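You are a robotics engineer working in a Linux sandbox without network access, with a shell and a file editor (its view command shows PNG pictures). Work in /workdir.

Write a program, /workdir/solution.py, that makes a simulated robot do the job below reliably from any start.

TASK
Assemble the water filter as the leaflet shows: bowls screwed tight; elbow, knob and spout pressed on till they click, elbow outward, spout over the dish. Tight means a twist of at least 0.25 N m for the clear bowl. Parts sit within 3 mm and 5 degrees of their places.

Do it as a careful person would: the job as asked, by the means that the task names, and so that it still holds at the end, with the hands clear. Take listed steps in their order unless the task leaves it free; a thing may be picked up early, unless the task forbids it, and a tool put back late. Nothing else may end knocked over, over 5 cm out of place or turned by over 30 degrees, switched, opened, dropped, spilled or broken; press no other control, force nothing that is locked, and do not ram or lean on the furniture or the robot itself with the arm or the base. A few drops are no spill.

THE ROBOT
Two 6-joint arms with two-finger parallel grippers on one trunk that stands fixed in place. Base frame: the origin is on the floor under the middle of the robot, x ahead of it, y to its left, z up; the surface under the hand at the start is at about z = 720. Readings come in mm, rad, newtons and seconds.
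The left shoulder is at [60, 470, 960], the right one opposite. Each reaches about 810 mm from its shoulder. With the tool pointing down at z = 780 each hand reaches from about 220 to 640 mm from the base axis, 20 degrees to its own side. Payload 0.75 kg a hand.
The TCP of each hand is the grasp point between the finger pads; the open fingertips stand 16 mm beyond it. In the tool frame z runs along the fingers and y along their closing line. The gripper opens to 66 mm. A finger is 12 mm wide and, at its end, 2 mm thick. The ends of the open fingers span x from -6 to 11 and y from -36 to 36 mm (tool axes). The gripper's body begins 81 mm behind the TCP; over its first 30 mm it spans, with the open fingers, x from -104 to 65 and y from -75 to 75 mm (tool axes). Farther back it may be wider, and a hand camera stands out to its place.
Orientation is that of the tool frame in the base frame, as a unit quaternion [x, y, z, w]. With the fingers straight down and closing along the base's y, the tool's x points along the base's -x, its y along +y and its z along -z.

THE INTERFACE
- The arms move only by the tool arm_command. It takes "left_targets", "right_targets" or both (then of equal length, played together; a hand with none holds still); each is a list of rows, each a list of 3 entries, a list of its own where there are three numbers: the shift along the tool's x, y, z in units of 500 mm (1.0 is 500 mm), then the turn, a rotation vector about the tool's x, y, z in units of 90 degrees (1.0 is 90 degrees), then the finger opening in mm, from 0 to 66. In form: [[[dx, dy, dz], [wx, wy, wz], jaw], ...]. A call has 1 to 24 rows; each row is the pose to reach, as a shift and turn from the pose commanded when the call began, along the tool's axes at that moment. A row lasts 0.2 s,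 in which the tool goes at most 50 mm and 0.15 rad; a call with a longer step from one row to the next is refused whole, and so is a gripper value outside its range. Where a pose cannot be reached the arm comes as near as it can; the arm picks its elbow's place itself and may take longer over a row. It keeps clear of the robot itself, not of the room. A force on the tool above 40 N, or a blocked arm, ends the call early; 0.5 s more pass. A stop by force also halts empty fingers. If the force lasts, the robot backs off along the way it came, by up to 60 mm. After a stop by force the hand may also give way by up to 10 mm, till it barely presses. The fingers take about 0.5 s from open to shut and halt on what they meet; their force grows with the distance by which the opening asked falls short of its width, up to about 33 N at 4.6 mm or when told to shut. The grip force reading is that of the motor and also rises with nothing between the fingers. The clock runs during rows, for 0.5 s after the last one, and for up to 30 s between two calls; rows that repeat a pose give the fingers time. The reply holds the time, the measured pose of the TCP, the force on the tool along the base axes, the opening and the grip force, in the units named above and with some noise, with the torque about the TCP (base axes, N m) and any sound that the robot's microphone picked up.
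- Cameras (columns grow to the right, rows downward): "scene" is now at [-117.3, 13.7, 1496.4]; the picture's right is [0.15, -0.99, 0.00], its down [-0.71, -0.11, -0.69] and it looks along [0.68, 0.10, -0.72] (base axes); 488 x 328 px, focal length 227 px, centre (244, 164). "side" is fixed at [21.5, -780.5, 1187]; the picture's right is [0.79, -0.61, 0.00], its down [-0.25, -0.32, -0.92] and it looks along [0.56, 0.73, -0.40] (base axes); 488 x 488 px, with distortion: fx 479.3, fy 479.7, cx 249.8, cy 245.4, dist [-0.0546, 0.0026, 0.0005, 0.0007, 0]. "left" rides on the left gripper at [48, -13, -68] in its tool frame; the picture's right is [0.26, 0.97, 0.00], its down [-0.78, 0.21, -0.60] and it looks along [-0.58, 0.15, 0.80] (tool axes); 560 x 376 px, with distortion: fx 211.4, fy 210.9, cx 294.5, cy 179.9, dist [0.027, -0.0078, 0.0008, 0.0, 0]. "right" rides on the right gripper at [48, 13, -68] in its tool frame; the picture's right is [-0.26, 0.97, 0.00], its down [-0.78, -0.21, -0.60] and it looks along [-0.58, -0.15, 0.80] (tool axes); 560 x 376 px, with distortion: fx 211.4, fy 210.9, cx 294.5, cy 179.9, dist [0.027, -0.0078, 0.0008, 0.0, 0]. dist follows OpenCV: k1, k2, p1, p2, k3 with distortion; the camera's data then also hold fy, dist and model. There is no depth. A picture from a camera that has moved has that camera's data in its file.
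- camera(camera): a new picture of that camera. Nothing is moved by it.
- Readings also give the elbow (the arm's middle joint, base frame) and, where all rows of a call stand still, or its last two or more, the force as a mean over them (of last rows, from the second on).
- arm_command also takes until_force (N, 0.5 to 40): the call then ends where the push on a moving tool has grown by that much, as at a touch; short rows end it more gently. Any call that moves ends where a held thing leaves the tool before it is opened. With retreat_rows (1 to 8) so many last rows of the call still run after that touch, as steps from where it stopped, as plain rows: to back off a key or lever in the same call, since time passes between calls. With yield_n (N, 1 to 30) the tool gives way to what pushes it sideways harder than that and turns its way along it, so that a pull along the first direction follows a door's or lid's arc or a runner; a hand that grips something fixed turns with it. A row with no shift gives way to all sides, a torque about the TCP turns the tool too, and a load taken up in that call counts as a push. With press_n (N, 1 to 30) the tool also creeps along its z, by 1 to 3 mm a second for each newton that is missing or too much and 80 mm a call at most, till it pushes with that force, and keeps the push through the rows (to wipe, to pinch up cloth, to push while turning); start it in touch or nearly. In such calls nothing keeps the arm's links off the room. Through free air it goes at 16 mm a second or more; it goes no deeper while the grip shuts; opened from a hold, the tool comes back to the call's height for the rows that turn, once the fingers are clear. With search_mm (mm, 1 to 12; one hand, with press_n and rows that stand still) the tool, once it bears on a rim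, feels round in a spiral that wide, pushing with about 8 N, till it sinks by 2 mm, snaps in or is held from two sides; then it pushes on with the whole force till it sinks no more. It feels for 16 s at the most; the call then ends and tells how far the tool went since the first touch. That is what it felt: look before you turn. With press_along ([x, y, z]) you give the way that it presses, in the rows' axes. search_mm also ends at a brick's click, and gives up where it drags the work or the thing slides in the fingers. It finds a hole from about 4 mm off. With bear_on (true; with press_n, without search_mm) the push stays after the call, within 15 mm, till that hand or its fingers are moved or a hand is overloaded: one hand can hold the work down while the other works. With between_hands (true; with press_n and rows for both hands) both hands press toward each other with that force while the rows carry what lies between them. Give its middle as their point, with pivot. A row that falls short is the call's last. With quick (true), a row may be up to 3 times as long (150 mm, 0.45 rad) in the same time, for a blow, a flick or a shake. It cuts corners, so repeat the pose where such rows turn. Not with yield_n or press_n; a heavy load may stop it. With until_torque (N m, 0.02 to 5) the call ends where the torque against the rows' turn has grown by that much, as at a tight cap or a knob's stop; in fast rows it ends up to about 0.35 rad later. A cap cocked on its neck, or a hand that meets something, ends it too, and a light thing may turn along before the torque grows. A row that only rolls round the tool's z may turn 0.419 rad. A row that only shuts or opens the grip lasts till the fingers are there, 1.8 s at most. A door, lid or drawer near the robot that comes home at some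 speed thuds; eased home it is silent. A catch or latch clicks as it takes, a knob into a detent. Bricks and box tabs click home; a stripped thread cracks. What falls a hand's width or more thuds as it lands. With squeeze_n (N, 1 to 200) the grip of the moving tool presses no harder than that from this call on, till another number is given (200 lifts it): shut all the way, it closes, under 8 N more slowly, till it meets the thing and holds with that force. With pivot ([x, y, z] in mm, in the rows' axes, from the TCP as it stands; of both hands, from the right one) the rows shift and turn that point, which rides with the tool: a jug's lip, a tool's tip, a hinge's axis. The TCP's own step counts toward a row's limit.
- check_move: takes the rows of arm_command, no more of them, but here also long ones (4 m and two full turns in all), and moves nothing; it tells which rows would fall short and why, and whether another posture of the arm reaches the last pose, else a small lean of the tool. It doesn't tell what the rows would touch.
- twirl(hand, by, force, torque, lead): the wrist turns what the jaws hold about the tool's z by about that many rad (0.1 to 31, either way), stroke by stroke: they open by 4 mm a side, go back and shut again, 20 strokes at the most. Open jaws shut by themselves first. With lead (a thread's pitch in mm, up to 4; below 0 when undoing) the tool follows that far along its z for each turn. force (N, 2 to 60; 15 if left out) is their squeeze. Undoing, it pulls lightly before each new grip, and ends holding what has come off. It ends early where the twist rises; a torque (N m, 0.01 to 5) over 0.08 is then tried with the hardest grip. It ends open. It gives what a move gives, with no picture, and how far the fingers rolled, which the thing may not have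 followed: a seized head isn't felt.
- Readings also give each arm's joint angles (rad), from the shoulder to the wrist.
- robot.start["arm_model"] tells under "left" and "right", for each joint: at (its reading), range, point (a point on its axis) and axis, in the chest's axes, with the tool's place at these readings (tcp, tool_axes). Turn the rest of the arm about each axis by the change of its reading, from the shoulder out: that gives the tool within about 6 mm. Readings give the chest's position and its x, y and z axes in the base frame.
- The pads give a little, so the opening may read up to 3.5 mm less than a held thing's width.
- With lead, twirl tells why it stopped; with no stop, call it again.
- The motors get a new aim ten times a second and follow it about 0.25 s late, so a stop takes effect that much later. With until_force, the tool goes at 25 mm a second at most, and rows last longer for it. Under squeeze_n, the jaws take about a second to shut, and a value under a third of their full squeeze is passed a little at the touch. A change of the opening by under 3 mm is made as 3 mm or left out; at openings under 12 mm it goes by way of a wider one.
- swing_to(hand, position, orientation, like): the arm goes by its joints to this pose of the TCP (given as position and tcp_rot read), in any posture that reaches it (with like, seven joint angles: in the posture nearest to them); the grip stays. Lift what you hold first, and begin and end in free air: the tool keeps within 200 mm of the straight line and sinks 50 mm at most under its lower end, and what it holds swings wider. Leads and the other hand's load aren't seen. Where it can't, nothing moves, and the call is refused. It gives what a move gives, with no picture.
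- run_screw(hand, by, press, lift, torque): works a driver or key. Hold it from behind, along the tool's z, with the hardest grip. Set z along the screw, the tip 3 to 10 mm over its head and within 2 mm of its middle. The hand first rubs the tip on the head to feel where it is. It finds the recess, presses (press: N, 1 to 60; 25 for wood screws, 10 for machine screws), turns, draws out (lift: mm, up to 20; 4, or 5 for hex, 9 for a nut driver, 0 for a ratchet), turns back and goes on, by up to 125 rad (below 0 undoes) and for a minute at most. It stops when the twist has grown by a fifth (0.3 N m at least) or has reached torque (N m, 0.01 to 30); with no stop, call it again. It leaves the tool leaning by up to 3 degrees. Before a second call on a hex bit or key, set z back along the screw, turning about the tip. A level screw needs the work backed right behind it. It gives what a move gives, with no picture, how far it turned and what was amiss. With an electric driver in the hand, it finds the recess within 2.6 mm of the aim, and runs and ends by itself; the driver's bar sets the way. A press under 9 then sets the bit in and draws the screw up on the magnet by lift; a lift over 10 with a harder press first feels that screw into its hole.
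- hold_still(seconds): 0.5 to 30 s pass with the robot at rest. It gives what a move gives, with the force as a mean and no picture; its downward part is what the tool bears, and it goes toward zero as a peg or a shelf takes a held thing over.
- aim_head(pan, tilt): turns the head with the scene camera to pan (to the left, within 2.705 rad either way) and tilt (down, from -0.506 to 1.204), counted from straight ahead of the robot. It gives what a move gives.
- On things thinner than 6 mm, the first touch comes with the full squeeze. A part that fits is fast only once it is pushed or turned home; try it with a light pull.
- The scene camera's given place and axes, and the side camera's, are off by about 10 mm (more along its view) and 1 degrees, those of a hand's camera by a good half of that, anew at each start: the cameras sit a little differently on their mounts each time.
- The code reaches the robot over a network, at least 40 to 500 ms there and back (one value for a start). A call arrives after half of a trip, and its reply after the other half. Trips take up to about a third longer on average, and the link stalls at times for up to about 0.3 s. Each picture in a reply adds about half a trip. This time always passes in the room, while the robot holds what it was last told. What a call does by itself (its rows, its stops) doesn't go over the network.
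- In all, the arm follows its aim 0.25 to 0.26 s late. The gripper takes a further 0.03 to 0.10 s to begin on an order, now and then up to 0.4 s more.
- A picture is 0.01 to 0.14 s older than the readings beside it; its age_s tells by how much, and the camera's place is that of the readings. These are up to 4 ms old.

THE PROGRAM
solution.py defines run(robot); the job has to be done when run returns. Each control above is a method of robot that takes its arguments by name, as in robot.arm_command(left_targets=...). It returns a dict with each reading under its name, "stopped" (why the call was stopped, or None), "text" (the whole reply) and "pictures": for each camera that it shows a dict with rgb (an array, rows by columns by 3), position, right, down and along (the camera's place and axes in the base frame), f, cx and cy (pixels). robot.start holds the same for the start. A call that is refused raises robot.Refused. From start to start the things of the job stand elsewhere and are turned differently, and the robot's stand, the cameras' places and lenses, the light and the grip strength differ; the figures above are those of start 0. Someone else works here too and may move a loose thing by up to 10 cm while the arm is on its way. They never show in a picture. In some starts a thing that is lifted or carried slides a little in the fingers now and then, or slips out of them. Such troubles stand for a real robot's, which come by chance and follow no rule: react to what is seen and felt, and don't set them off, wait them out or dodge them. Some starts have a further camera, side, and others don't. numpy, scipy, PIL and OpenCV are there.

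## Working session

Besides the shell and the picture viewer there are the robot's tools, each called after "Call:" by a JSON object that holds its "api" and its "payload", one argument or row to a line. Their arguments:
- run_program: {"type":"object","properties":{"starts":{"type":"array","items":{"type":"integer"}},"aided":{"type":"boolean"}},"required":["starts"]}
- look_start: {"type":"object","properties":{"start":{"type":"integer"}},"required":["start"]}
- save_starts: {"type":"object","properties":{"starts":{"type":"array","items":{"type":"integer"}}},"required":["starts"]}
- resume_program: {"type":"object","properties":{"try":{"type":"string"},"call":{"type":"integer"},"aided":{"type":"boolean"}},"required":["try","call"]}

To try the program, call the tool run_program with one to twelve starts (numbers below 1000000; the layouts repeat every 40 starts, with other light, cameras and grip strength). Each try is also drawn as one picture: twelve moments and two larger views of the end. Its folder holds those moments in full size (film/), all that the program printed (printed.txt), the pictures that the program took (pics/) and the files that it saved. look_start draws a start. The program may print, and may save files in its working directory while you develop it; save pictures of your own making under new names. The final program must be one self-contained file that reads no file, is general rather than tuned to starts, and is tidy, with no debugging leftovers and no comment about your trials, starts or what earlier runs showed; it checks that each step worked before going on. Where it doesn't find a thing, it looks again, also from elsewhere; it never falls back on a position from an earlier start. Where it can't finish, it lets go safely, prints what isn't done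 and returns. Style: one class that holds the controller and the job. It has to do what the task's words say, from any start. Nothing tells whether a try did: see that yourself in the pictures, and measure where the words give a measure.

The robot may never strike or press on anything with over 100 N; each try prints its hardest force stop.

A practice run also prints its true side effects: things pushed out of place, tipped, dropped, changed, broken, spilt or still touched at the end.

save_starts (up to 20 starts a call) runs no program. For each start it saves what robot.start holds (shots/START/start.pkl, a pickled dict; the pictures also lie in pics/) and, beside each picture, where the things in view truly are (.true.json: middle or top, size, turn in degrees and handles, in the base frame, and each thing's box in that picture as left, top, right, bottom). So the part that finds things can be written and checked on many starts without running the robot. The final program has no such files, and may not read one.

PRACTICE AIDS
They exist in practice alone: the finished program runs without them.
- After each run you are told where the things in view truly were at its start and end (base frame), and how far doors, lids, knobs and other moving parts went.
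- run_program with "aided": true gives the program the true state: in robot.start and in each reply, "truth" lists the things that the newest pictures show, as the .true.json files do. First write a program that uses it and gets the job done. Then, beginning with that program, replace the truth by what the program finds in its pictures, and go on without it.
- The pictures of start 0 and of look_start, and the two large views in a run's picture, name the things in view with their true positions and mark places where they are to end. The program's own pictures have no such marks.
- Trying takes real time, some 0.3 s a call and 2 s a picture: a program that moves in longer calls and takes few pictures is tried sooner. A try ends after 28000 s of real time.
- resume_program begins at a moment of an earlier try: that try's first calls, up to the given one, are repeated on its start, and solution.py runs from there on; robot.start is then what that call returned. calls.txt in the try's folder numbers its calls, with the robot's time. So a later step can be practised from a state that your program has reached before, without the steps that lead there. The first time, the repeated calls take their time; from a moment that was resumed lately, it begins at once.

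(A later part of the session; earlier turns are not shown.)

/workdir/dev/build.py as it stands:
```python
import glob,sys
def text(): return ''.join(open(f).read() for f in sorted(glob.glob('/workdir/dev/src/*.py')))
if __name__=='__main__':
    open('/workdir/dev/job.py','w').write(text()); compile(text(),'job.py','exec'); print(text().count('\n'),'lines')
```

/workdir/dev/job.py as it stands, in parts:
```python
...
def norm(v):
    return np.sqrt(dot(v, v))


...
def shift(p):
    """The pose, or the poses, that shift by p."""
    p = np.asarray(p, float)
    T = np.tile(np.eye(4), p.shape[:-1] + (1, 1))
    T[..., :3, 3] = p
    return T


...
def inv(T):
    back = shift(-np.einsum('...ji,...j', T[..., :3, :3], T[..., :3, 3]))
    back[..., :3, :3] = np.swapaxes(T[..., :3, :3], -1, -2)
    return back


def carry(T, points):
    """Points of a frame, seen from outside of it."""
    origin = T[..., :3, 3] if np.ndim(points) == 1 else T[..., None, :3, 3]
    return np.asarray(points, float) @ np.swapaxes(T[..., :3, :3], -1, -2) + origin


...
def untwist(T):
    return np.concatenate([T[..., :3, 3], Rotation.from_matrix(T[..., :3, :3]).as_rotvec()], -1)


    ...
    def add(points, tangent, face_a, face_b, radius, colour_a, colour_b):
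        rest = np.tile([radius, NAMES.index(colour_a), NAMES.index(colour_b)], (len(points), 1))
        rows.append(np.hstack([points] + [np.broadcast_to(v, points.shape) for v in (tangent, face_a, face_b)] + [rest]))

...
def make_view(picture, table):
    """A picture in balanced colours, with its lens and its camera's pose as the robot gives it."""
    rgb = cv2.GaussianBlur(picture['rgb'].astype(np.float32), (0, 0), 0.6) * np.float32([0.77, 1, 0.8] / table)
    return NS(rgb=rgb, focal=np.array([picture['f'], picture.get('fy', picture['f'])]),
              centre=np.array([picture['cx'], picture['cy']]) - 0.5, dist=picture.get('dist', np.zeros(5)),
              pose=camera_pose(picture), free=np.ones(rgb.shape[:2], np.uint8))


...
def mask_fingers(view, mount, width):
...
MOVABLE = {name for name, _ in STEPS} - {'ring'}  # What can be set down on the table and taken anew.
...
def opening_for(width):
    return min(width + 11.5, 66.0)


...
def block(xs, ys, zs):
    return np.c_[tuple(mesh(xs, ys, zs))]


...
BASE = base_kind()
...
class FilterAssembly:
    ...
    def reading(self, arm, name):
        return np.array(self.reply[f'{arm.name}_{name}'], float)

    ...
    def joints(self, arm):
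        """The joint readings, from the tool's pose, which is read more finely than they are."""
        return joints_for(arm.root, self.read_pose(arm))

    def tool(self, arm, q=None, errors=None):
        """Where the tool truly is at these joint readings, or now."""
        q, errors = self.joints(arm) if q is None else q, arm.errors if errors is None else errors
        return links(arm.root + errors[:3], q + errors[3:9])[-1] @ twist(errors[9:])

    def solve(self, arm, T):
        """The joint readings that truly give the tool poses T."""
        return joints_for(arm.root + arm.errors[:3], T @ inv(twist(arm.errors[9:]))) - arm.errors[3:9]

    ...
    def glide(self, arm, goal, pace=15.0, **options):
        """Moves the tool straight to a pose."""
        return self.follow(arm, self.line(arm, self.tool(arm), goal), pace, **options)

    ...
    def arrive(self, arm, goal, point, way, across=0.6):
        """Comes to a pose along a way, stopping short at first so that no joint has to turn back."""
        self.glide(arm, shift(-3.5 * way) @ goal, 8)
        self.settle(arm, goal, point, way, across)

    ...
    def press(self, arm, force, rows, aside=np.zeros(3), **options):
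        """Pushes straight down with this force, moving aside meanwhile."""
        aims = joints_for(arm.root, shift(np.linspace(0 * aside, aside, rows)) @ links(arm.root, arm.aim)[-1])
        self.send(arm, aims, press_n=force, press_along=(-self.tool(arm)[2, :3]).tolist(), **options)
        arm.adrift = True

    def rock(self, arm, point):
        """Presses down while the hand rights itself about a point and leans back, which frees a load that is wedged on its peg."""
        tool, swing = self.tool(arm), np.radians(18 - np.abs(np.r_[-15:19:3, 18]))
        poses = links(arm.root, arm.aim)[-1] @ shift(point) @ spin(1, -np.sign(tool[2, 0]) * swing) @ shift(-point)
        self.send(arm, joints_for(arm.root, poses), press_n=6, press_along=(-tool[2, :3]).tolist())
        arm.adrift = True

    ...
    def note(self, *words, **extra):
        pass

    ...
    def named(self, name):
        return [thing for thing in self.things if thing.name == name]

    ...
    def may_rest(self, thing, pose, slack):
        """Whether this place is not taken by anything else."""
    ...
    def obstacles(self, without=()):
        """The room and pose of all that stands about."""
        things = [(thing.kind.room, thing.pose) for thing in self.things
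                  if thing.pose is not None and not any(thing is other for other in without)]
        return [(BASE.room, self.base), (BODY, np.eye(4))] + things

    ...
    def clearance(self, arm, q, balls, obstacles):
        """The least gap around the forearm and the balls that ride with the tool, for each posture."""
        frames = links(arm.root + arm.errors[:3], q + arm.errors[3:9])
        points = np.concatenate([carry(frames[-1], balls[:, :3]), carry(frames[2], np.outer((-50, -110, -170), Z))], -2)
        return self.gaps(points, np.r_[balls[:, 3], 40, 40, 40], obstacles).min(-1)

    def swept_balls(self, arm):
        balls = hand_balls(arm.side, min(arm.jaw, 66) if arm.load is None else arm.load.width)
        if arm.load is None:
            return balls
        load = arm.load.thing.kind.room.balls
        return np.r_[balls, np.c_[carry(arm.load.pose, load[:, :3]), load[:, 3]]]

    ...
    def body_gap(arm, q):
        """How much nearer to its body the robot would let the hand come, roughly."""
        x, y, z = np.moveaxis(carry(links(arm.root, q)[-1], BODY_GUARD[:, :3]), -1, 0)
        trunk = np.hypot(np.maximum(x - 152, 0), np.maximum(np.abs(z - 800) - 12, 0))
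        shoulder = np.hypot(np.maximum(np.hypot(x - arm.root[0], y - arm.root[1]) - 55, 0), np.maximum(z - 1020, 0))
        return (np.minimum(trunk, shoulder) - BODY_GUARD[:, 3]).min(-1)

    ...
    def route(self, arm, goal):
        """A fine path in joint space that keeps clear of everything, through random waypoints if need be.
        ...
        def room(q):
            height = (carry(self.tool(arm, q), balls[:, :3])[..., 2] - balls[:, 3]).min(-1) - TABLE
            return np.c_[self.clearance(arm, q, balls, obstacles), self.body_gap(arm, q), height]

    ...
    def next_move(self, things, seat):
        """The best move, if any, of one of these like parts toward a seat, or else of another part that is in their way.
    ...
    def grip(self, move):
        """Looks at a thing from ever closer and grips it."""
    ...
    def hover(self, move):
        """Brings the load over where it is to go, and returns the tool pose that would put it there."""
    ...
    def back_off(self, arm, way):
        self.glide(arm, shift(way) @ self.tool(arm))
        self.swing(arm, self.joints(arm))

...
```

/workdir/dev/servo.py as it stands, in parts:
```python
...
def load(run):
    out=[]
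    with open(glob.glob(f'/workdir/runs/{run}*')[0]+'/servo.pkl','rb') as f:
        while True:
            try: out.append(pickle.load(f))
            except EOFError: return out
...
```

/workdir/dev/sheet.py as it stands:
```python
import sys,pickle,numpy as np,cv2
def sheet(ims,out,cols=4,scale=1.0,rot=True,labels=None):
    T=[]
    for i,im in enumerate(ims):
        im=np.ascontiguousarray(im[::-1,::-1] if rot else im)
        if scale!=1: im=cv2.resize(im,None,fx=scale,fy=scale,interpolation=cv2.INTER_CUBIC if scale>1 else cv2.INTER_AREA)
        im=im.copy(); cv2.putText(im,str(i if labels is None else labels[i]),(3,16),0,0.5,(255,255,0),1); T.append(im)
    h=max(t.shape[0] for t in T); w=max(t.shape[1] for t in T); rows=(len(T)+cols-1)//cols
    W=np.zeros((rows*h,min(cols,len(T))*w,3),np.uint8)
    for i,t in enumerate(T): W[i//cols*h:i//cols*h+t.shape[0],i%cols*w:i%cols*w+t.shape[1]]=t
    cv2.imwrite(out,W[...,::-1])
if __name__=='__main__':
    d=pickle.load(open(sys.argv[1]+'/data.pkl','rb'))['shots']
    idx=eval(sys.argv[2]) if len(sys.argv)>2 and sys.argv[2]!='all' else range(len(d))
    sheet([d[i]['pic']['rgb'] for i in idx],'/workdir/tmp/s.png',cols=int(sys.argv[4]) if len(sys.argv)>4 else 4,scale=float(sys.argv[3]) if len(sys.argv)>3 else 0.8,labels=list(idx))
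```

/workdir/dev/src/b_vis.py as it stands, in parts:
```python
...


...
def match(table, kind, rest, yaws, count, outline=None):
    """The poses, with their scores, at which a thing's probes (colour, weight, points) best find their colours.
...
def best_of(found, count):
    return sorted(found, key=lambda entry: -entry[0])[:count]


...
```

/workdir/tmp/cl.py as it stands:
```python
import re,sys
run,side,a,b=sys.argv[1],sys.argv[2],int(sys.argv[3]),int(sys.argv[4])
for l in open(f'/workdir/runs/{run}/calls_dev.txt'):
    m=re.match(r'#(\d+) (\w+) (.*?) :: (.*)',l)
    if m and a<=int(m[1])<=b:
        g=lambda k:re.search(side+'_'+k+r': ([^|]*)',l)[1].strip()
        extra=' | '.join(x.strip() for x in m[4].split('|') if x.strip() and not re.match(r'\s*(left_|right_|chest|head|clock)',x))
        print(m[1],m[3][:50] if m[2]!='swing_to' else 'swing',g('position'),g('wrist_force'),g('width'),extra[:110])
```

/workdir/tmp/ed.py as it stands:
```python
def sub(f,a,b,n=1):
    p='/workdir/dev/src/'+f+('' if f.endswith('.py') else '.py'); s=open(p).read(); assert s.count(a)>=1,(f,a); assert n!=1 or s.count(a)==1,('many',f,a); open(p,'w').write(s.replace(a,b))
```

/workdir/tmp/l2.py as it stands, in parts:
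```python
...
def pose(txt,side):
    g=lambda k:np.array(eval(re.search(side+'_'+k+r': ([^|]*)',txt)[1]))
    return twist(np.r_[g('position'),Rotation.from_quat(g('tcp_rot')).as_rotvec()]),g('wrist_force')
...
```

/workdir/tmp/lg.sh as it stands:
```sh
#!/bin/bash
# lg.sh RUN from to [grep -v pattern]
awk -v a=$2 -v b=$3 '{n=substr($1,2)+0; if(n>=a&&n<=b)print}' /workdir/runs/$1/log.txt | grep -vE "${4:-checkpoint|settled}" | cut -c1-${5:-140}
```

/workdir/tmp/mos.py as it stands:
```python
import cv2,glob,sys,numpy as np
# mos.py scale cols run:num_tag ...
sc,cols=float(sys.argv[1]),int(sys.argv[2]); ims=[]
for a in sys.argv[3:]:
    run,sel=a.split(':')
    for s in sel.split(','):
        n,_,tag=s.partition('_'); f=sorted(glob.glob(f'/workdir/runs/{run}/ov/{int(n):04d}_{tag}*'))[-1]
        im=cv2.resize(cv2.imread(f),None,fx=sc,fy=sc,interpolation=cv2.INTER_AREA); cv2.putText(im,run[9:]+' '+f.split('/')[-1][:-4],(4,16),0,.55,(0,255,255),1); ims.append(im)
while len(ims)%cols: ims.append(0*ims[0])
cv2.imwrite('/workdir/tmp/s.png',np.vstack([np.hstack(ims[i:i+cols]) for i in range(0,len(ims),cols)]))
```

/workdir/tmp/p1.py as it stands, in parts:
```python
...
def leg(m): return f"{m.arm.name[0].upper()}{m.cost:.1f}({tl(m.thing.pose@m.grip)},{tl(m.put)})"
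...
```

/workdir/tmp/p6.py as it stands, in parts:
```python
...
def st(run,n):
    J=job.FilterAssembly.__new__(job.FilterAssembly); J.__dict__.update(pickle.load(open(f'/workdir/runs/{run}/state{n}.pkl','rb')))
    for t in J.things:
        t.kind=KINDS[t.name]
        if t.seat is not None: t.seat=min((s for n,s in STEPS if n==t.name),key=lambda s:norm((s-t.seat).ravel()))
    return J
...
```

```bash
cd /workdir/tmp && cat > e1.py <<'EOF'
from ed import sub
sub('g_handle','''        wedges, entered = move.thing.name == 'spout', kind.drop + max(kind.mouth / 2, 4)

        def height():
            self.note('lowered', move.thing.name, untwist(inv(goal @ arm.load.pose) @ self.tool(arm) @ arm.load.pose) * [1, 1, 1, 57, 57, 57], self.reading(arm, 'wrist_force'), self.reply['stopped'])
            return ((self.tool(arm) - goal) @ arm.load.pose)[2, 3]

        for _ in range(3):
            goal = self.hover(move)
            self.arrive(arm, shift((kind.mouth + 7) * Z) @ goal, arm.load.pose[:3, 3], -Z)
            self.press(arm, 4, 10 if wedges else 7)
            if entered < height() < kind.mouth + 14:
                self.press(arm, 4, 7, search_mm=4)
            if wedges and height() < entered + 2:
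                self.rock(arm, carry(arm.load.pose, 7 * Z))
            if height() < entered:
                return
            self.back_off(arm, (kind.rise - height()) * Z)
''','''        wedges, entered = move.thing.name == 'spout', kind.drop + max(kind.mouth / 2, 4)

        def offset():
            self.note('lowered', move.thing.name, untwist(inv(goal @ arm.load.pose) @ self.tool(arm) @ arm.load.pose) * [1, 1, 1, 57, 57, 57], self.reading(arm, 'wrist_force'), self.reply['stopped'])
            return ((self.tool(arm) - goal) @ arm.load.pose)[:3, 3]

        for _ in range(3):
            goal = self.hover(move)
            self.arrive(arm, shift((kind.mouth + 7) * Z) @ goal, arm.load.pose[:3, 3], -Z)
            self.glide(arm, shift((kind.mouth - 3) * Z - offset()) @ self.tool(arm), 4)
            self.press(arm, 4, 9 if wedges else 6)
            if entered < offset()[2] < kind.mouth + 14:
                self.press(arm, 4, 7, search_mm=4)
            if wedges and offset()[2] < entered + 2:
                self.rock(arm, carry(arm.load.pose, 7 * Z))
            if offset()[2] < entered and norm(offset()[:2]) < 10:
                return
            self.back_off(arm, (kind.rise - offset()[2]) * Z)
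''')
sub('e_find','''        """Fits of a thing at its likeliest places, the best first."""
        kind, found, results = thing.kind, [], []
        for rest in kind.rests:
            step = 360 if kind.symmetric and rest[2, 2] > 0.99 else 4 if np.ptp(kind.room.balls[:, :3]) > 130 else 15
            spots = match(table, kind, rest, np.radians(np.arange(0, 360, step)), 4 + count, self.table)
            found += best_of([(score, pose) for score, pose in best_of(spots, 32) if self.may_rest(thing, pose, 10)], 2 + 4 * count)
''','''        """Fits of a thing at its likeliest places, the best first. What has been carried may also have come down on the base."""
        kind, found, results = thing.kind, [], []
        levels = [(0, self.table)]
        if thing.tried and thing.name in MOVABLE:
            levels += [(high[2], outline_of(self.base, low, high)) for low, high in BASE.room.boxes]
        for rest, (level, outline) in product(kind.rests, levels):
            step = 360 if kind.symmetric and rest[2, 2] > 0.99 else 4 if np.ptp(kind.room.balls[:, :3]) > 130 else 15
            spots = match(table, kind, shift(level * Z) @ rest, np.radians(np.arange(0, 360, step)), 4 + count, outline)
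            found += best_of([(score, pose) for score, pose in best_of(spots, 32) if self.may_rest(thing, pose, 10)], 2 + 4 * count)
''')
sub('b_vis','''def inside(outline, places):''','''def outline_of(pose, low, high):
    """The outline of a box as seen from above."""
    return carry(pose, block(*zip(low[:2], high[:2]), 0))[[0, 1, 3, 2], :2]


def inside(outline, places):''')
EOF
python3 e1.py && cd .. && python3 dev/build.py && grep -n "^def block" dev/src/*.py; sh tmp/lg.sh 046_start214 740 900 | head -50; grep checkpoint runs/046_start214/log.txt
```

```text
1927 lines
dev/src/c_models.py:78:def block(xs, ys, zs):
#96 checkpoint surveyed
#96 checkpoint cleared
#123 checkpoint step 1
#149 checkpoint step 2
#180 checkpoint step 3
#210 checkpoint step 4
#235 checkpoint step 5
#258 checkpoint step 6
#389 checkpoint step 7
#495 checkpoint step 8
#619 checkpoint step 9
```

```bash
cd /workdir && sh tmp/lg.sh 046_start214 619 900 | head -50; ls runs/046_start214
```

```text
#619 base 0.93 210 [0.94 -3.8 -0.61 0.01 -0.04 -0.12]
#619 inspect bowl 0.44 217 [-0.70 -0.22 0.31 -0.06 -0.10 -0.01]
#619 truth base [410.0, 16.0] -89.0 bowl[1, 46, 81] y176 t0 bowl[-1, -41, 81] y161 t0 bowl[1, 133, 81] y40 t0
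#619 move elbow right 11.28 32.45 60.00 36 False
#621 close elbow 0.97 112 [-0.03 0.84 0.45 0.30 -0.24 1.11]
#623 close elbow 0.97 112 [-0.25 0.69 0.24 1.12 0.07 0.73]
#627 gripped [34.0] [32.6]
#629 held elbow 0.99 83 [-0.18 -0.23 -2.57 -0.14 -0.17 0.60] [34.0]
#632 held elbow 0.90 79 [0.23 0.78 -0.18 0.73 -0.52 0.11] [34.0]
#639 move elbow left 3.48 45.00 45.00 36 True
#643 close elbow 0.96 90 [1.00 0.50 0.04 0.57 -0.56 -2.31]
#645 close elbow 0.85 74 [-0.03 -0.13 -0.17 -0.24 -0.01 -0.22]
#652 gripped [34.0] [33.3]
#654 held elbow 0.94 63 [-0.34 -0.94 1.64 0.05 0.24 -0.31] [34.0]
#658 held elbow 0.88 60 [-0.05 -0.03 0.28 -0.21 0.06 0.08] [34.0]
#658 base 1.00 37 [0.55 0.28 0.36 0.01 -0.00 0.23]
#663 lowered elbow [0.88 -2.16 13.4 -1.15 0.02 -0.05] [-3.3 3.0 8.2] None
#664 lowered elbow [7.6 -10.8 -1.38 -1.18 -0.95 0.58] [0.40 0.20 0.20] stopped in row 7 (left hand): it sank and bears again, or is held fro
#665 push 10 [-1.30 1.30 12.6] [405.1 228.8 778.2] False None
#666 push 18 [-1.70 1.10 19.1] [405.1 228.8 778.0] False None
#667 push 24 [-1.90 3.3 26.0] [404.9 228.9 777.9] False None
#668 push 29 [-3.6 3.9 31.0] [404.7 228.8 777.2] False None
#669 push 33 [-4.3 3.5 33.4] [404.7 228.9 777.1] False None
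#670 push 35 [-4.4 3.3 34.4] [404.7 228.9 777.0] False None
#675 base 0.93 28 [0.24 -0.05 0.08 -0.01 -0.00 0.03]
#675 inspect elbow 0.14 11 [0.03 0.25 -2.03 -0.24 0.04 -5.8]
#683 base 0.87 69 [-0.64 -0.03 0.39 0.03 -0.01 -0.06]
#683 inspect elbow 0.16 49 [-0.22 0.14 3.2 -0.17 -0.31 -1.12]
#693 base 0.76 287 [-0.62 0.68 0.59 0.03 -0.05 -0.08]
calls.txt
calls_dev.txt
film.png
log.txt
notes.pkl
ov
printed.txt
servo.pkl
solution.py
state123.pkl
state149.pkl
state180.pkl
state210.pkl
state235.pkl
state258.pkl
state389.pkl
state495.pkl
state619.pkl
state96.pkl
```

```bash
cd /workdir && grep -n "trouble" runs/046_start21[089]/log.txt; sh tmp/lg.sh 046_start219 0 2000 | grep -B6 -A6 "trouble" | head -70
```

```text
runs/046_start210/log.txt:49:#143 trouble the load has slipped out of the fingers
runs/046_start210/log.txt:460:#854 trouble the spout is not where it was
runs/046_start210/log.txt:490:#913 trouble the spout does not go into its seat
runs/046_start218/log.txt:392:#751 trouble the knob is not where it was
runs/046_start219/log.txt:96:#169 trouble there is no free way for the arm
runs/046_start219/log.txt:146:#268 trouble the bowl is not where it was
runs/046_start219/log.txt:212:#407 trouble there is no free way for the arm
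runs/046_start219/log.txt:222:#441 trouble there is no free way for the arm
runs/046_start219/log.txt:339:#699 trouble the elbow is not where it was
#163 hook [-1.96 -1.79 -1.48 -0.49 -7.4 -0.53] [-4.3 1.90 3.6]
#166 raised [-1.44 1.54 17.5] [1.10 0.20 -2.70]
#169 base 0.96 82 [-0.03 0.47 0.52 0.01 -0.23 0.04]
#169 inspect ring 0.97 30 [1.25 -0.13 -0.10 -0.12 -0.06 0.00]
#169 truth base [374.0, 51.0] -90.0 ring[1, 133, 30] y-145 t0 ring[1, 47, 30] y-155 t0 ring[1, -41, 30] y-150 t0
#169 move sediment left 0.31 19.54 20.00 40 True
#169 trouble there is no free way for the arm
#178 base 0.85 997 [-0.20 -0.37 0.61 0.04 -0.14 0.06]
#187 found sediment 1.32 0.90 [552.0 466.0 719.7 -0.00 -0.01 0.05]
#187 move sediment left 0.41 30.04 30.00 40 True
#190 close sediment 0.94 128 [0.20 0.18 -0.11 0.11 0.20 0.01]
#192 close sediment 0.87 95 [0.22 0.18 0.09 0.04 -0.02 0.00]
#195 gripped [36.6] [31.8]
--
#262 lowered ceramic [2.73 0.47 -0.28 2.89 -0.99 0.38] [8.9 -10.6 1.80] None
#266 base 0.93 137 [-1.68 -0.03 0.26 -0.05 -0.14 -0.15]
#266 inspect ceramic 0.74 89 [0.08 0.10 -0.72 0.07 -0.01 -0.00]
#266 truth base [373.0, 52.0] -90.0 candle[0, -41, 75] y-44 t0
#266 move bowl left 0.38 0.50 0.00 52 True
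#268 close bowl 0.00 0 [-6.6 -5.1 0.02 0.17 -0.21 -0.09]
#268 trouble the bowl is not where it was
#277 base 0.84 527 [0.10 -0.01 0.18 0.05 -0.14 0.09]
#286 found bowl 1.09 0.74 [301.7 383.6 718.2 -0.01 -0.01 0.26]
#286 move bowl left 0.40 9.56 10.00 52 True
#288 close bowl 0.51 122 [0.12 0.18 -0.69 0.58 0.27 0.17]
#290 close bowl 0.55 130 [-0.13 0.02 -0.01 0.09 -0.05 0.00]
#295 gripped [50.8] [31.7]
--
#391 held bowl 0.70 140 [-0.14 0.11 0.10 -0.07 0.29 -0.11] [51.2]
#398 move bowl left 1.18 42.00 50.00 52 True
#400 close bowl 0.67 147 [0.48 -3.7 1.37 -0.40 -0.25 -0.01]
#402 close bowl 0.52 115 [0.17 0.32 -0.85 -0.02 0.60 0.00]
#405 gripped [50.8] [31.9]
#407 held bowl 0.52 114 [-0.30 0.57 -0.46 0.45 -1.00 0.01] [50.8]
#407 trouble there is no free way for the arm
#424 base 0.77 414 [0.06 0.44 0.41 0.00 -0.07 0.04]
#432 found bowl 1.35 0.86 [523.2 462.3 749.1 -1.61 0.94 1.56]
#432 move bowl left 1.23 53.42 40.00 52 True
#434 close bowl 0.57 126 [1.36 -0.19 0.02 0.67 0.02 0.02]
#436 close bowl 0.42 96 [0.38 -0.66 -1.31 -0.58 -0.24 -0.01]
#439 gripped [51.4] [31.8]
#441 held bowl 0.43 97 [-0.16 -0.78 -0.35 -0.35 -0.45 0.03] [51.4]
#441 trouble there is no free way for the arm
#458 base 0.87 431 [-0.19 0.01 0.39 0.07 -0.06 -0.03]
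#467 found bowl 1.30 0.82 [524.5 463.0 748.2 -1.62 0.93 1.56]
#467 move bowl left 2.54 47.04 45.00 52 True
#469 close bowl 0.83 176 [-0.23 -0.54 0.74 0.56 -1.29 0.02]
#471 close bowl 0.68 136 [0.29 -0.12 -0.52 0.05 -0.06 -0.00]
#475 gripped [50.6] [32.5]
--
#675 close elbow 0.94 109 [0.16 0.49 -0.03 0.98 -0.23 -0.00]
#678 gripped [34.0] [31.9]
#680 held elbow 0.96 90 [-0.18 -0.87 -1.52 -0.45 -0.40 0.65] [34.0]
#682 held elbow 0.93 86 [-0.07 -0.96 0.13 -0.73 0.21 -0.30] [34.0]
#694 move elbow left 1.65 40.00 40.00 19 True
#699 close elbow 0.00 0 [0.00 0.00 0.00 0.00 0.00 0.00]
#699 trouble the elbow is not where it was
#710 base 0.70 203 [0.08 -0.32 0.39 0.01 -0.06 0.26]
#721 found elbow 0.92 0.62 [286.4 -162.2 728.9 0.73 1.72 1.60]
#721 move elbow right 16.86 2.26 2.83 36 False
#723 close elbow 0.99 104 [-0.43 0.75 1.26 0.70 -1.05 0.41]
#725 close elbow 0.98 107 [0.09 0.25 0.03 1.08 -0.20 -0.04]
#728 gripped [34.4] [31.8]
```

```bash
cd /workdir && cat tmp/p6.py | head -20; ls runs/046_start219/*.pkl; python3 tmp/cl.py 046_start219 right 166 172;  python3 tmp/cl.py 046_start219 left 166 172; python3 tmp/cl.py 046_start219 left 405 412; sh tmp/lg.sh 046_start219 475 500
```

```text
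import sys; sys.path.insert(0,'/workdir/tmp')
from p1 import *
def st(run,n):
    J=job.FilterAssembly.__new__(job.FilterAssembly); J.__dict__.update(pickle.load(open(f'/workdir/runs/{run}/state{n}.pkl','rb')))
    for t in J.things:
        t.kind=KINDS[t.name]
        if t.seat is not None: t.seat=min((s for n,s in STEPS if n==t.name),key=lambda s:norm((s-t.seat).ravel()))
    return J
if __name__=='__main__':
    J=st('041_start202',314); t=J.named('ceramic')[0]; t.pose=twist(np.array([508.8,-42.3,738.6,-1.23,1.19,1.23])); t0=time.time()
    print(J.next_move([t],STEPS[5][1]),time.time()-t0); s=J.plan_shove(t); print(s and (s.arm.name,s.cost,s.way,s.start),time.time()-t0)
    if s:
        t.pose=shift(s.way)@t.pose; print(leg(J.next_move([t],STEPS[5][1])))
    J=st('041_start1008',214); t=J.loose('ring')[0]; t.pose=twist(np.array([375.9,131.8,720.2,0,-0.08,0])); t0=time.time()
    m=J.next_move([t],STEPS[2][1]); print(m and (leg(m),m.stopover),time.time()-t0)
runs/046_start219/servo.pkl
runs/046_start219/state117.pkl
runs/046_start219/state145.pkl
runs/046_start219/state169.pkl
runs/046_start219/state211.pkl
runs/046_start219/state237.pkl
runs/046_start219/state266.pkl
runs/046_start219/state380.pkl
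runs/046_start219/state569.pkl
runs/046_start219/state669.pkl
runs/046_start219/state804.pkl
runs/046_start219/state833.pkl
runs/046_start219/state869.pkl
runs/046_start219/state889.pkl
runs/046_start219/state93.pkl
runs/046_start219/state962.pkl
166 {'left_targets': 4} [356.4, -515.2, 1027.8] [-0.4, -0.6, -0.2] 66.0 left joints allow a turn about the tool's z of: [2.967, -2.967]
167 {'left_targets': 4} [356.4, -515.2, 1027.8] [-0.1, 0.5, -0.9] 66.0 left joints allow a turn about the tool's z of: [2.967, -2.967]
168 swing [356.4, -515.1, 1027.8] [0.1, -0.2, -0.3] 66.0 
170 {'left_targets': 1} [356.4, -515.1, 1027.8] [-0.1, -0.6, -0.3] 66.0 left joints allow a turn about the tool's z of: [2.967, -2.967]
171 {'left_targets': 5} [356.4, -515.1, 1027.8] [-0.1, -0.7, -0.3] 66.0 left joints allow a turn about the tool's z of: [2.967, -2.967]
172 swing [356.4, -515.1, 1027.8] [0.2, -0.3, 0.1] 66.0 
166 {'left_targets': 4} [396.9, 22.1, 797.5] [1.1, 0.2, -2.7] 15.6 left joints allow a turn about the tool's z of: [2.967, -2.967]
167 {'left_targets': 4} [396.8, 22.1, 818.6] [-0.6, -0.7, -2.2] 15.6 left joints allow a turn about the tool's z of: [2.967, -2.967]
168 swing [396.3, 22.0, 818.8] [-2.0, 2.8, -0.3] 15.6 
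170 {'left_targets': 1} [397.6, 21.1, 819.6] [2.2, -2.5, -1.3] 27.6 left joints allow a turn about the tool's z of: [2.967, -2.967]
171 {'left_targets': 5} [392.8, 20.0, 862.1] [0.3, 1.1, -2.3] 27.6 left joints allow a turn about the tool's z of: [2.967, -2.967]
172 swing [392.8, 20.1, 862.4] [-0.1, 0.1, 0.1] 27.6 
405 {'left_targets': 1, 'squeeze_n': 200} [493.5, 539.5, 756.7] [-0.2, -0.6, 0.0] 50.8 left joints allow a turn about the tool's z of: [0.698, -5.236]
406 {'left_targets': 5} [491.6, 538.7, 794.5] [2.3, 1.4, -2.3] 50.8 left joints allow a turn about the tool's z of: [0.698, -5.236]
408 {'left_targets': 1} [490.2, 538.6, 794.5] [0.9, -0.1, 0.1] 50.8 left joints allow a turn about the tool's z of: [0.698, -5.236]
409 {'left_targets': 6} [492.2, 540.1, 765.5] [-2.6, -0.8, 1.4] 50.8 left joints allow a turn about the tool's z of: [0.698, -5.236]
410 {'left_targets': 1} [492.7, 539.3, 762.5] [-1.7, -0.9, 1.3] 50.8 left joints allow a turn about the tool's z of: [0.698, -5.411]
411 {'left_targets': 7, 'press_n': 4, 'press_along': [ [494.0, 539.1, 756.7] [-4.6, -0.8, 4.8] 50.8 left joints allow a turn about the tool's z of: [0.698, -5.411]
412 {'left_targets': 1} [493.7, 539.1, 756.5] [0.7, -1.0, 0.2] 64.0 left joints allow a turn about the tool's z of: [0.698, -5.411]
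#475 gripped [50.6] [32.5]
#477 held bowl 0.72 124 [-0.15 -0.25 0.32 -0.46 0.39 -0.00] [50.6]
#480 held bowl 0.61 106 [0.13 -0.06 -0.02 -0.09 -0.01 0.00] [50.6]
#480 weak base 7 1.00
#489 lowered bowl [0.98 -1.23 11.3 -0.75 -0.87 0.20] [-5.3 6.1 10.5] None
#489 lowered bowl [0.98 -1.23 11.3 -0.75 -0.87 0.20] [-5.3 6.1 10.5] None
#492 stroke left 1.01 14 0.00
#494 base 0.97 68 [0.28 -0.01 0.26 -0.09 -0.10 0.07]
#497 stroke 0.36 0.07 [3.6 -6.3 2.40] [52.0] False
#500 base 1.00 56 [-0.11 0.14 0.26 -0.08 -0.04 0.02]
```

```bash
cd /workdir && cat > tmp/r1.py <<'EOF'
from p6 import *
import inspect
J=st('046_start219',169); t=J.named('sediment')[0]; m=J.next_move([t],STEPS[3][1]); arm=m.arm; arm.jaw=opening_for(m.width)
print(leg(m)); goal=J.solve(arm,t.pose@m.grip@shift(-STAND_OFF*Z)); q=J.joints(arm); print(q,goal)
balls=J.swept_balls(arm); obs=J.obstacles()
print('clear',J.clearance(arm,np.array([q,goal]),balls,obs),J.body_gap(arm,np.array([q,goal])))
for th in J.things: print(th.name, J.clearance(arm,q[None],balls,[(th.kind.room,th.pose)]).round(1),end=' ')
for h in range(0,100,10):
    qq=J.solve(arm,shift(h*Z)@J.tool(arm)); print(h,J.clearance(arm,qq[None],balls,obs),J.body_gap(arm,qq))
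ok=0
for k in range(10):
    try: J.route(arm,goal); ok+=1
    except Trouble: pass
print('ok',ok)
EOF
cd tmp; python3 r1.py
```

```text
L0.3(20,20)
[-0.96  0.85  1.05  0.11  1.19  0.02] [ 0.14  0.79  1.06 -0.3   1.51 -0.87]
clear [29.47 28.15] [152.89 342.47]
leaflet [30.] stand [30.] rack [30.] ring [30.] sediment [30.] carbon [30.] ceramic [30.] bowl [30.] elbow [30.] knob [30.] dish [30.] grid [30.] spout [30.] ring [30.] bowl [30.] ring [30.] bowl [30.] 0 [29.47] 152.8884208529243
10 [30.] 156.99970130260513
20 [30.] 161.46175672328053
30 [30.] 166.25531685349443
40 [30.] 171.3612231041955
50 [30.] 176.7606631541488
60 [30.] 180.67371952752805
70 [30.] 183.98014419420542
80 [30.] 187.65930368314972
90 [30.] 191.69469516802573
ok 2
```

```bash
cd /workdir && cat >> tmp/r1.py <<'EOF'
def room(q):
    height = (carry(J.tool(arm, q), balls[:, :3])[..., 2] - balls[:, 3]).min(-1) - TABLE
    return np.c_[J.clearance(arm, q, balls, obs), J.body_gap(arm, q), height]
print(room(np.linspace(q,goal,12)).round())
print('goal tool',J.tool(arm,goal).round(2))
for h in range(30,181,30):
    qq=J.solve(arm,shift(h*Z)@J.tool(arm,goal)); print(h,qq.round(2),room(qq[None]).round(), room((goal+h/30*np.array([0, -0.08, 0, 0, 0.04, 0]))[None]).round())
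n=[0]; d0=job.dijkstra
def dd(*a,**k):
    n[0]+=1; r=d0(*a,**k); last[:]=[r[0][0],len(a[0])]; return r
job.dijkstra=dd; last=[]
for k in range(4):
    n[0]=0
    try: J.route(arm,goal); print('ok',n,last)
    except Trouble: print('fail',n,last)
print(J.unseen, [ (t.name,t.pose[:3,3].round()) for t in J.things])
EOF
cd tmp; python3 r1.py | tail -36
```

```text
20 [30.] 161.46175672328053
30 [30.] 166.25531685349443
40 [30.] 171.3612231041955
50 [30.] 176.7606631541488
60 [30.] 180.67371952752805
70 [30.] 183.98014419420542
80 [30.] 187.65930368314972
90 [30.] 191.69469516802573
ok 2
[[ 29. 153.  79.]
 [ 30. 193.  82.]
 [ 30. 231.  85.]
 [ 14. 266.  88.]
 [-27. 297.  91.]
 [-63. 325.  94.]
 [-57. 339.  97.]
 [-52. 346. 100.]
 [-68. 350. 104.]
 [-63. 350. 109.]
 [-13. 348. 114.]
 [ 28. 342. 120.]]
goal tool [[ -0.47  -0.86  -0.16 562.58]
 [ -0.81   0.5   -0.29 486.7 ]
 [  0.33  -0.    -0.94 856.56]
 [  0.     0.     0.     1.  ]]
30 [ 0.14  0.76  1.02 -0.29  1.59 -0.9 ] [[ 30. 348. 150.]] [[ 30. 349. 161.]]
60 [ 0.14  0.74  0.96 -0.3   1.67 -0.92] [[ 30. 355. 180.]] [[ 30. 354. 201.]]
90 [ 0.14  0.72  0.88 -0.3   1.75 -0.94] [[ 30. 365. 210.]] [[ 30. 346. 241.]]
120 [ 0.14  0.73  0.77 -0.31  1.85 -0.97] [[ 30. 368. 240.]] [[ 30. 337. 279.]]
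150 [ 0.14  0.76  0.62 -0.32  1.97 -1.01] [[ 30. 372. 270.]] [[ 30. 330. 316.]]
180 [ 0.14  0.87  0.29 -0.35  2.17 -1.08] [[ 30. 377. 300.]] [[ 30. 322. 351.]]
fail [750] [np.float64(1013.4663197971227), 88]
fail [750] [np.float64(1023.1114660331885), 85]
fail [750] [np.float64(1028.8952558556462), 80]
fail [750] [np.float64(1052.16379649531), 74]
[] [('leaflet', array([493., 158., 725.])), ('stand', array([ 475., -271.,  721.])), ('rack', array([267.,  94., 720.])), ('ring', array([377., 101., 748.])), ('sediment', array([552., 467., 720.])), ('carbon', array([401., 479., 720.])), ('ceramic', array([317., 448., 719.])), ('bowl', array([311., 279., 750.])), ('elbow', array([ 230., -293.,  730.])), ('knob', array([ 394., -234.,  717.])), ('dish', array([ 286., -365.,  718.])), ('grid', array([ 576., -271.,  720.])), ('spout', array([ 559., -371.,  734.])), ('ring', array([376., 189., 748.])), ('bowl', array([208., 371., 749.])), ('ring', array([377.,  14., 748.])), ('bowl', array([383., 368., 720.]))]
```

```bash
cd /workdir/tmp && cat > e2.py <<'EOF'
from ed import sub
sub('f_plan','''            return np.c_[self.clearance(arm, q, balls, obstacles), self.body_gap(arm, q), height]
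''','''            return np.stack([self.clearance(arm, q, balls, obstacles), self.body_gap(arm, q), height], -1)

        def is_free(q, widening):
            away = norm((q[..., None, :] - ends) * lever)[..., None]
            return (room(q) >= np.minimum((at_ends + away * widening).min(-2), [18, 18, 110])).all(-1)
''')
sub('f_plan','''            lengths, checked = norm((nodes[:, None] - nodes) * lever) + 60, set()

            def is_free(leg, path):
                away = norm((path[:, None] - ends) * lever)[..., None]
                if leg in checked or (room(path) >= np.minimum((at_ends + away * widening).min(1), [18, 18, 110])).all():
                    checked.add(leg)
                    return True
                lengths[leg] = lengths[leg[::-1]] = 0
                return False

            for _ in range(250):
                total, before = dijkstra(lengths, indices=1, return_predecessors=True)
                if not np.isfinite(total[0]):
                    break
                stops = [0]
                while stops[-1] != 1:
                    stops.append(before[stops[-1]])
                legs = {leg: np.linspace(*nodes[list(leg)], int(lengths[leg] / 12)) for leg in zip(stops, stops[1:])}
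                if all(map(is_free, legs, legs.values())):
                    return np.concatenate(list(legs.values()))
''','''            lengths = norm((nodes[:, None] - nodes) * lever) + 60
            for detours in range(600):
                if detours == 40:
                    lengths *= [is_free((node + nodes) / 2, widening) for node in nodes]
                total, before = dijkstra(lengths, indices=1, return_predecessors=True)
                if not np.isfinite(total[0]):
                    break
                stops = [0]
                while stops[-1] != 1:
                    stops.append(before[stops[-1]])
                legs = {leg: np.linspace(*nodes[list(leg)], int(lengths[leg] / 12)) for leg in zip(stops, stops[1:])}
                blocked = [leg for leg, path in legs.items() if not is_free(path, widening).all()]
                if not blocked:
                    return np.concatenate(list(legs.values()))
                for leg in blocked:
                    lengths[leg] = lengths[leg[::-1]] = 0
''')
EOF
python3 e2.py && cd .. && python3 dev/build.py && cd tmp && sed -i 's/n\[0\]=0$/n[0]=0; t0=time.time()/; s/print(.ok.,n,last)/print("ok",n,last,time.time()-t0)/' r1.py && python3 r1.py | grep -E "^(ok|fail)"
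```

```text
1927 lines
ok 10
ok [46] [np.float64(1062.663341357002), 88] 0.4070425033569336
ok [64] [np.float64(1089.348587790671), 85] 0.5980713367462158
ok [42] [np.float64(1050.804091716564), 80] 0.4153561592102051
ok [62] [np.float64(1087.7100252992702), 74] 0.5016613006591797
```

```bash
cd /workdir; sh tmp/lg.sh 046_start210 850 990 "checkpoint|settled" 150 | uniq | head -60; grep -n "force" runs/046_start218/calls_dev.txt | grep -i "stopped" | grep -v "sank\|torque" | cut -c1-80 | head
```

```text
#850 base 0.95 82 [-0.28 0.13 0.08 -0.03 -0.00 -0.04]
#850 inspect grid 0.94 44 [0.07 0.06 -0.90 0.13 -0.02 0.01]
#850 truth base [431.0, -43.0] -90.0 grid[0, -185, 36] y-56 t0
#850 move spout right 1.68 48.99 48.00 20 True
#852 close spout 0.59 88 [7.6 10.0 -0.46 -0.38 -0.33 -3.4]
#854 close spout 0.35 43 [0.43 -0.67 0.35 0.05 -0.47 -1.89]
#854 trouble the spout is not where it was
#864 base 0.89 231 [0.17 -0.27 0.26 0.08 -0.04 -0.08]
#873 found spout 0.92 0.64 [539.4 -377.8 727.1 -0.02 0.01 -1.88]
#873 move spout right 1.28 47.03 48.00 20 True
#875 close spout 0.75 41 [-1.11 3.7 0.08 -0.03 0.43 -0.83]
#877 close spout 0.84 49 [-0.72 0.45 0.01 -0.10 0.16 -0.03]
#883 gripped [20.7] [32.7]
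#885 held spout 0.63 39 [0.40 1.41 0.12 2.96 -0.62 0.03] [20.7]
#888 held spout 0.53 31 [0.32 0.46 -0.00 -0.68 -0.56 -0.18] [20.7]
#888 weak base 52 0.69
#891 lowered spout [3.1 -0.51 18.5 0.56 -0.55 -0.22] [-3.2 -1.00 4.0] None
#892 lowered spout [1.63 7.7 10.8 -0.15 -0.43 -0.77] [-0.40 0.80 -1.60] stopped in row 7 (right hand): it sank and bears again, or is held from two si
#896 held spout 0.43 26 [0.33 1.14 0.05 0.35 0.07 -0.01] [20.7]
#896 base 0.96 44 [-0.31 1.02 0.18 -0.06 -0.01 0.00]
#900 lowered spout [0.32 1.92 18.4 0.55 -0.30 0.28] [-1.90 -2.70 4.9] None
#901 lowered spout [1.37 7.7 10.7 0.30 0.00 0.20] [-0.30 0.70 -0.10] stopped in row 7 (right hand): it sank and bears again, or is held from two sides
#905 held spout 0.45 27 [-0.14 -0.24 -0.07 -0.40 0.43 0.06] [20.7]
#905 base 0.95 42 [0.13 -0.23 0.23 -0.07 -0.02 -0.04]
#910 lowered spout [1.16 -0.52 21.0 0.37 0.13 -0.40] [-4.0 -1.60 5.1] None
#911 lowered spout [1.83 8.5 12.6 0.39 0.13 -0.80] [-0.10 0.10 0.30] stopped in row 7 (right hand): it sank and bears again, or is held from two sides
#913 trouble the spout does not go into its seat
#929 base 0.87 182 [-0.08 -1.47 -0.11 0.11 -0.03 0.24]
#977 found spout 1.20 0.84 [575.2 -348.5 732.8 -0.31 2.14 -2.03]
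#977 move spout right 6.88 14.86 15.50 8 False
#980 close spout 0.57 40 [1.46 0.15 -0.60 -0.02 -0.71 -0.04]
#982 close spout 0.69 47 [-0.43 -0.07 -0.38 0.01 0.20 0.01]
#986 gripped [8.1] [33.0]
#988 held spout 0.60 30 [0.07 -0.23 -0.31 -0.52 -0.04 -0.03] [8.1]
627:#788 arm_command {'right_targets': 5} :: clock: 1443.6 | left_position: [355
```

```bash
cd /workdir && python3 tmp/mos.py 0.6 2 046_start210:885_held,046_start210:888_held,046_start210:896_held,046_start210:905_held; python3 tmp/cl.py 046_start218 right 778 792; sh tmp/lg.sh 046_start218 775 800 checkpoint | uniq
```

```text
778 {'right_targets': 5} [510.2, -509.8, 777.4] [0.6, 0.5, -2.2] 26.5 right joints allow a turn about the tool's z of: [4.538, -1.396]
780 {'right_targets': 18} [422.1, -268.7, 797.7] [1.3, -0.6, 1.0] 26.5 right joints allow a turn about the tool's z of: [3.142, -2.793]
782 {'right_targets': 1} [422.0, -267.1, 796.6] [-2.1, -1.2, 1.3] 26.5 right joints allow a turn about the tool's z of: [3.142, -2.793]
783 {'right_targets': 1} [421.7, -267.3, 793.8] [1.3, -0.2, 1.5] 26.5 right joints allow a turn about the tool's z of: [3.142, -2.793]
784 {'right_targets': 1} [421.4, -266.8, 790.0] [1.0, 0.2, 1.5] 26.5 right joints allow a turn about the tool's z of: [3.142, -2.793]
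785 {'right_targets': 7, 'press_n': 4, 'press_along':  [422.1, -266.3, 775.9] [1.8, 0.6, 1.8] 26.5 right joints allow a turn about the tool's z of: [3.142, -2.793]
786 {'right_targets': 5} [421.4, -266.2, 769.5] [5.8, 2.5, 2.8] 26.5 right joints allow a turn about the tool's z of: [3.142, -2.793]
787 {'right_targets': 5} [421.7, -266.6, 768.8] [2.6, 0.8, 17.1] 26.5 right joints allow a turn about the tool's z of: [3.142, -2.793]
788 {'right_targets': 5} [420.2, -268.0, 764.1] [-1.2, -0.5, 4.2] 24.9 right joints allow a turn about the tool's z of: [3.142, -2.793] | stops so far: 1, the hardest at 40 N | stop
789 {'right_targets': 1} [420.2, -267.2, 764.2] [1.2, 0.5, 0.1] 39.8 right joints allow a turn about the tool's z of: [3.142, -2.793] | stops so far: 1, the hardest at 40 N
790 {'right_targets': 6} [423.5, -265.3, 822.7] [-0.3, -0.2, -3.1] 39.9 right joints allow a turn about the tool's z of: [3.142, -2.793] | stops so far: 1, the hardest at 40 N
791 swing [423.3, -265.4, 823.0] [0.1, -0.1, 0.0] 39.9 stops so far: 1, the hardest at 40 N
#776 settled 1 [-0.49 0.55 0.17 0.08 0.01 0.13]
#777 gripped [26.5] [32.7]
#779 held knob 0.89 34 [0.24 2.31 -0.38 0.06 -0.48 0.00] [26.5]
#781 held knob 0.92 35 [0.06 0.03 0.01 0.24 -0.09 -0.02] [26.5]
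#781 base 0.97 85 [-0.33 0.19 -0.84 -0.00 -0.04 0.03]
#784 settled 1 [0.58 -0.24 0.75 0.09 0.05 -0.20]
#785 lowered knob [-0.48 0.71 6.2 0.15 -0.27 0.22] [1.80 0.60 1.80] None
#786 push 10 [5.8 2.50 2.80] [424.4 -262.9 767.6] False None
#787 push 18 [2.60 0.80 17.1] [424.7 -263.3 766.9] False None
#788 push 24 [-1.20 -0.50 4.2] [423.2 -264.7 762.2] False stopped in row 5 (right hand): the force on the tool passed its limit at 40 N (the
#792 base 0.89 102 [-0.58 -0.06 -0.64 0.12 -0.07 -0.10]
#792 inspect knob 1.00 62 [-0.60 0.24 -1.15 -0.27 -0.40 0.00]
#792 turn right 0.63 [0.00 0.00] 0.50 True
#794 close knob 0.97 60 [0.02 -0.07 0.13 0.10 -0.04 0.04]
#796 close knob 0.92 57 [-0.11 0.53 0.09 0.04 -0.04 0.00]
#799 settled 2 [1.02 0.20 2.36 0.12 0.22 -0.07]
#800 gripped [25.1] [32.9]Traceback (most recent call last):
  File "/workdir/tmp/mos.py", line 5, in <module>
    run,sel=a.split(':')
    ^^^^^^^
ValueError: too many values to unpack (expected 2)
```

View /workdir/tmp/s.png

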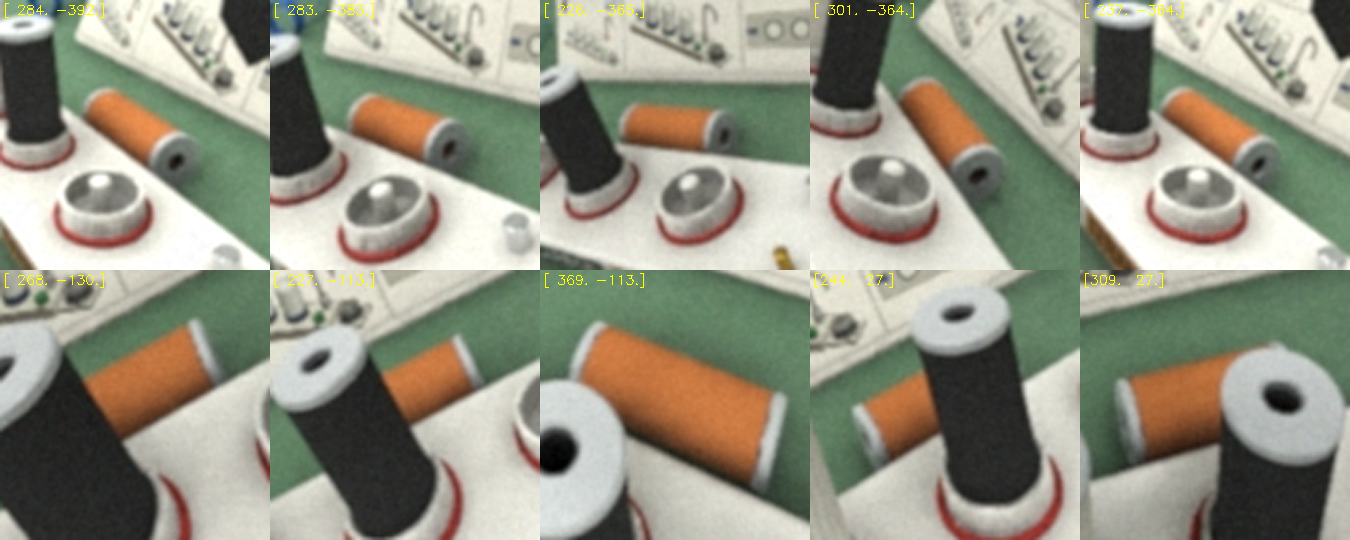

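```bash
cd /workdir && python3 tmp/mos.py 0.6 2 046_start210:885_held,888_held,896_held,905_held
```

```text
(no output)
```

View /workdir/tmp/s.png

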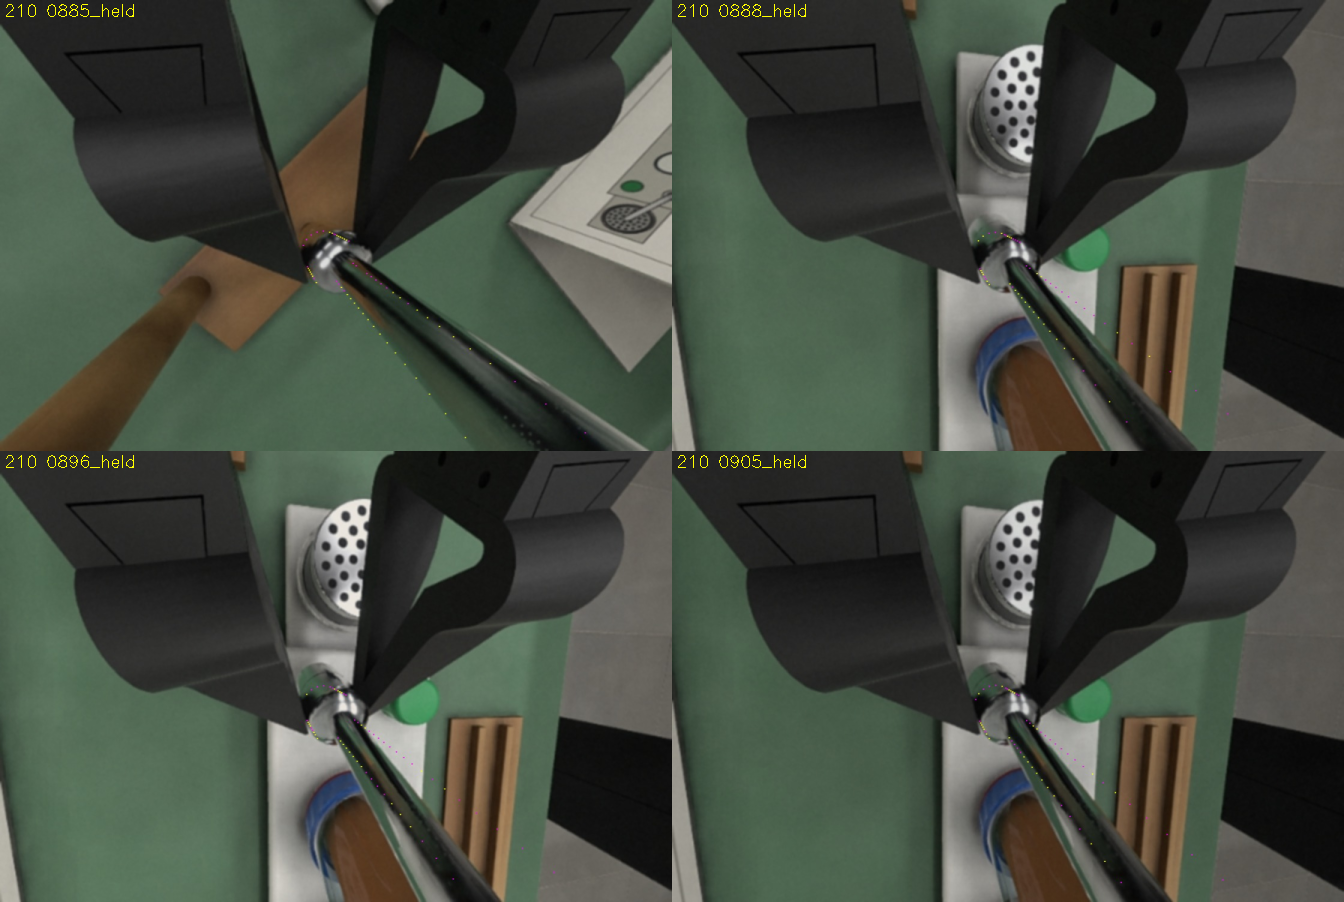

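```bash
cd /workdir && ls -la runs/0{39,41,46}_*/notes.pkl | awk '{print $5,$9}'; cat > tmp/h1.py <<'EOF'
import sys,pickle,glob; sys.path.insert(0,'/workdir/dev')
from show import *
import job
def notes(run,pred):
    with open(f'/workdir/runs/{run}/notes.pkl','rb') as f:
        while True:
            try: d=pickle.load(f)
            except EOFError: return
            if pred(d): yield d
def view_of(d):
    pic=dict(d['cam'],rgb=cv2.imdecode(d['png'],1)); v=make_view(pic,d['table']); v.pose=d['pose']; v.tool=d['tool']; v.width=d['width']; mask_fingers(v,d['mount'],d['width']); return v
if __name__=='__main__':
    out=[]
    for p in sorted(glob.glob('/workdir/runs/0[34][9016]_*/notes.pkl')):
        run=p.split('/')[-2]
        for d in notes(run,lambda d:d['words'][:2]==('held','spout')): d['run']=run; out.append(d)
    pickle.dump(out,open('/workdir/tmp/held.pkl','wb')); print(len(out),[(d['run'][-4:],d['n'],round(d['width'])) for d in out])
EOF
python3 tmp/h1.py
```

```text
39551384 runs/039_start157/notes.pkl
3155693 runs/039_start183/notes.pkl
8278488 runs/041_start1008/notes.pkl
40831711 runs/041_start1009/notes.pkl
20185299 runs/041_start202/notes.pkl
33010933 runs/046_start214/notes.pklTraceback (most recent call last):
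  File "/workdir/tmp/h1.py", line 17, in <module>
    pickle.dump(out,open('/workdir/tmp/held.pkl','wb')); print(len(out),[(d['run'][-4:],d['n'],round(d['width'])) for d in out])
                                                                                               ~~~~~^^^^^^^^^^^^
TypeError: type numpy.ndarray doesn't define __round__ method
```

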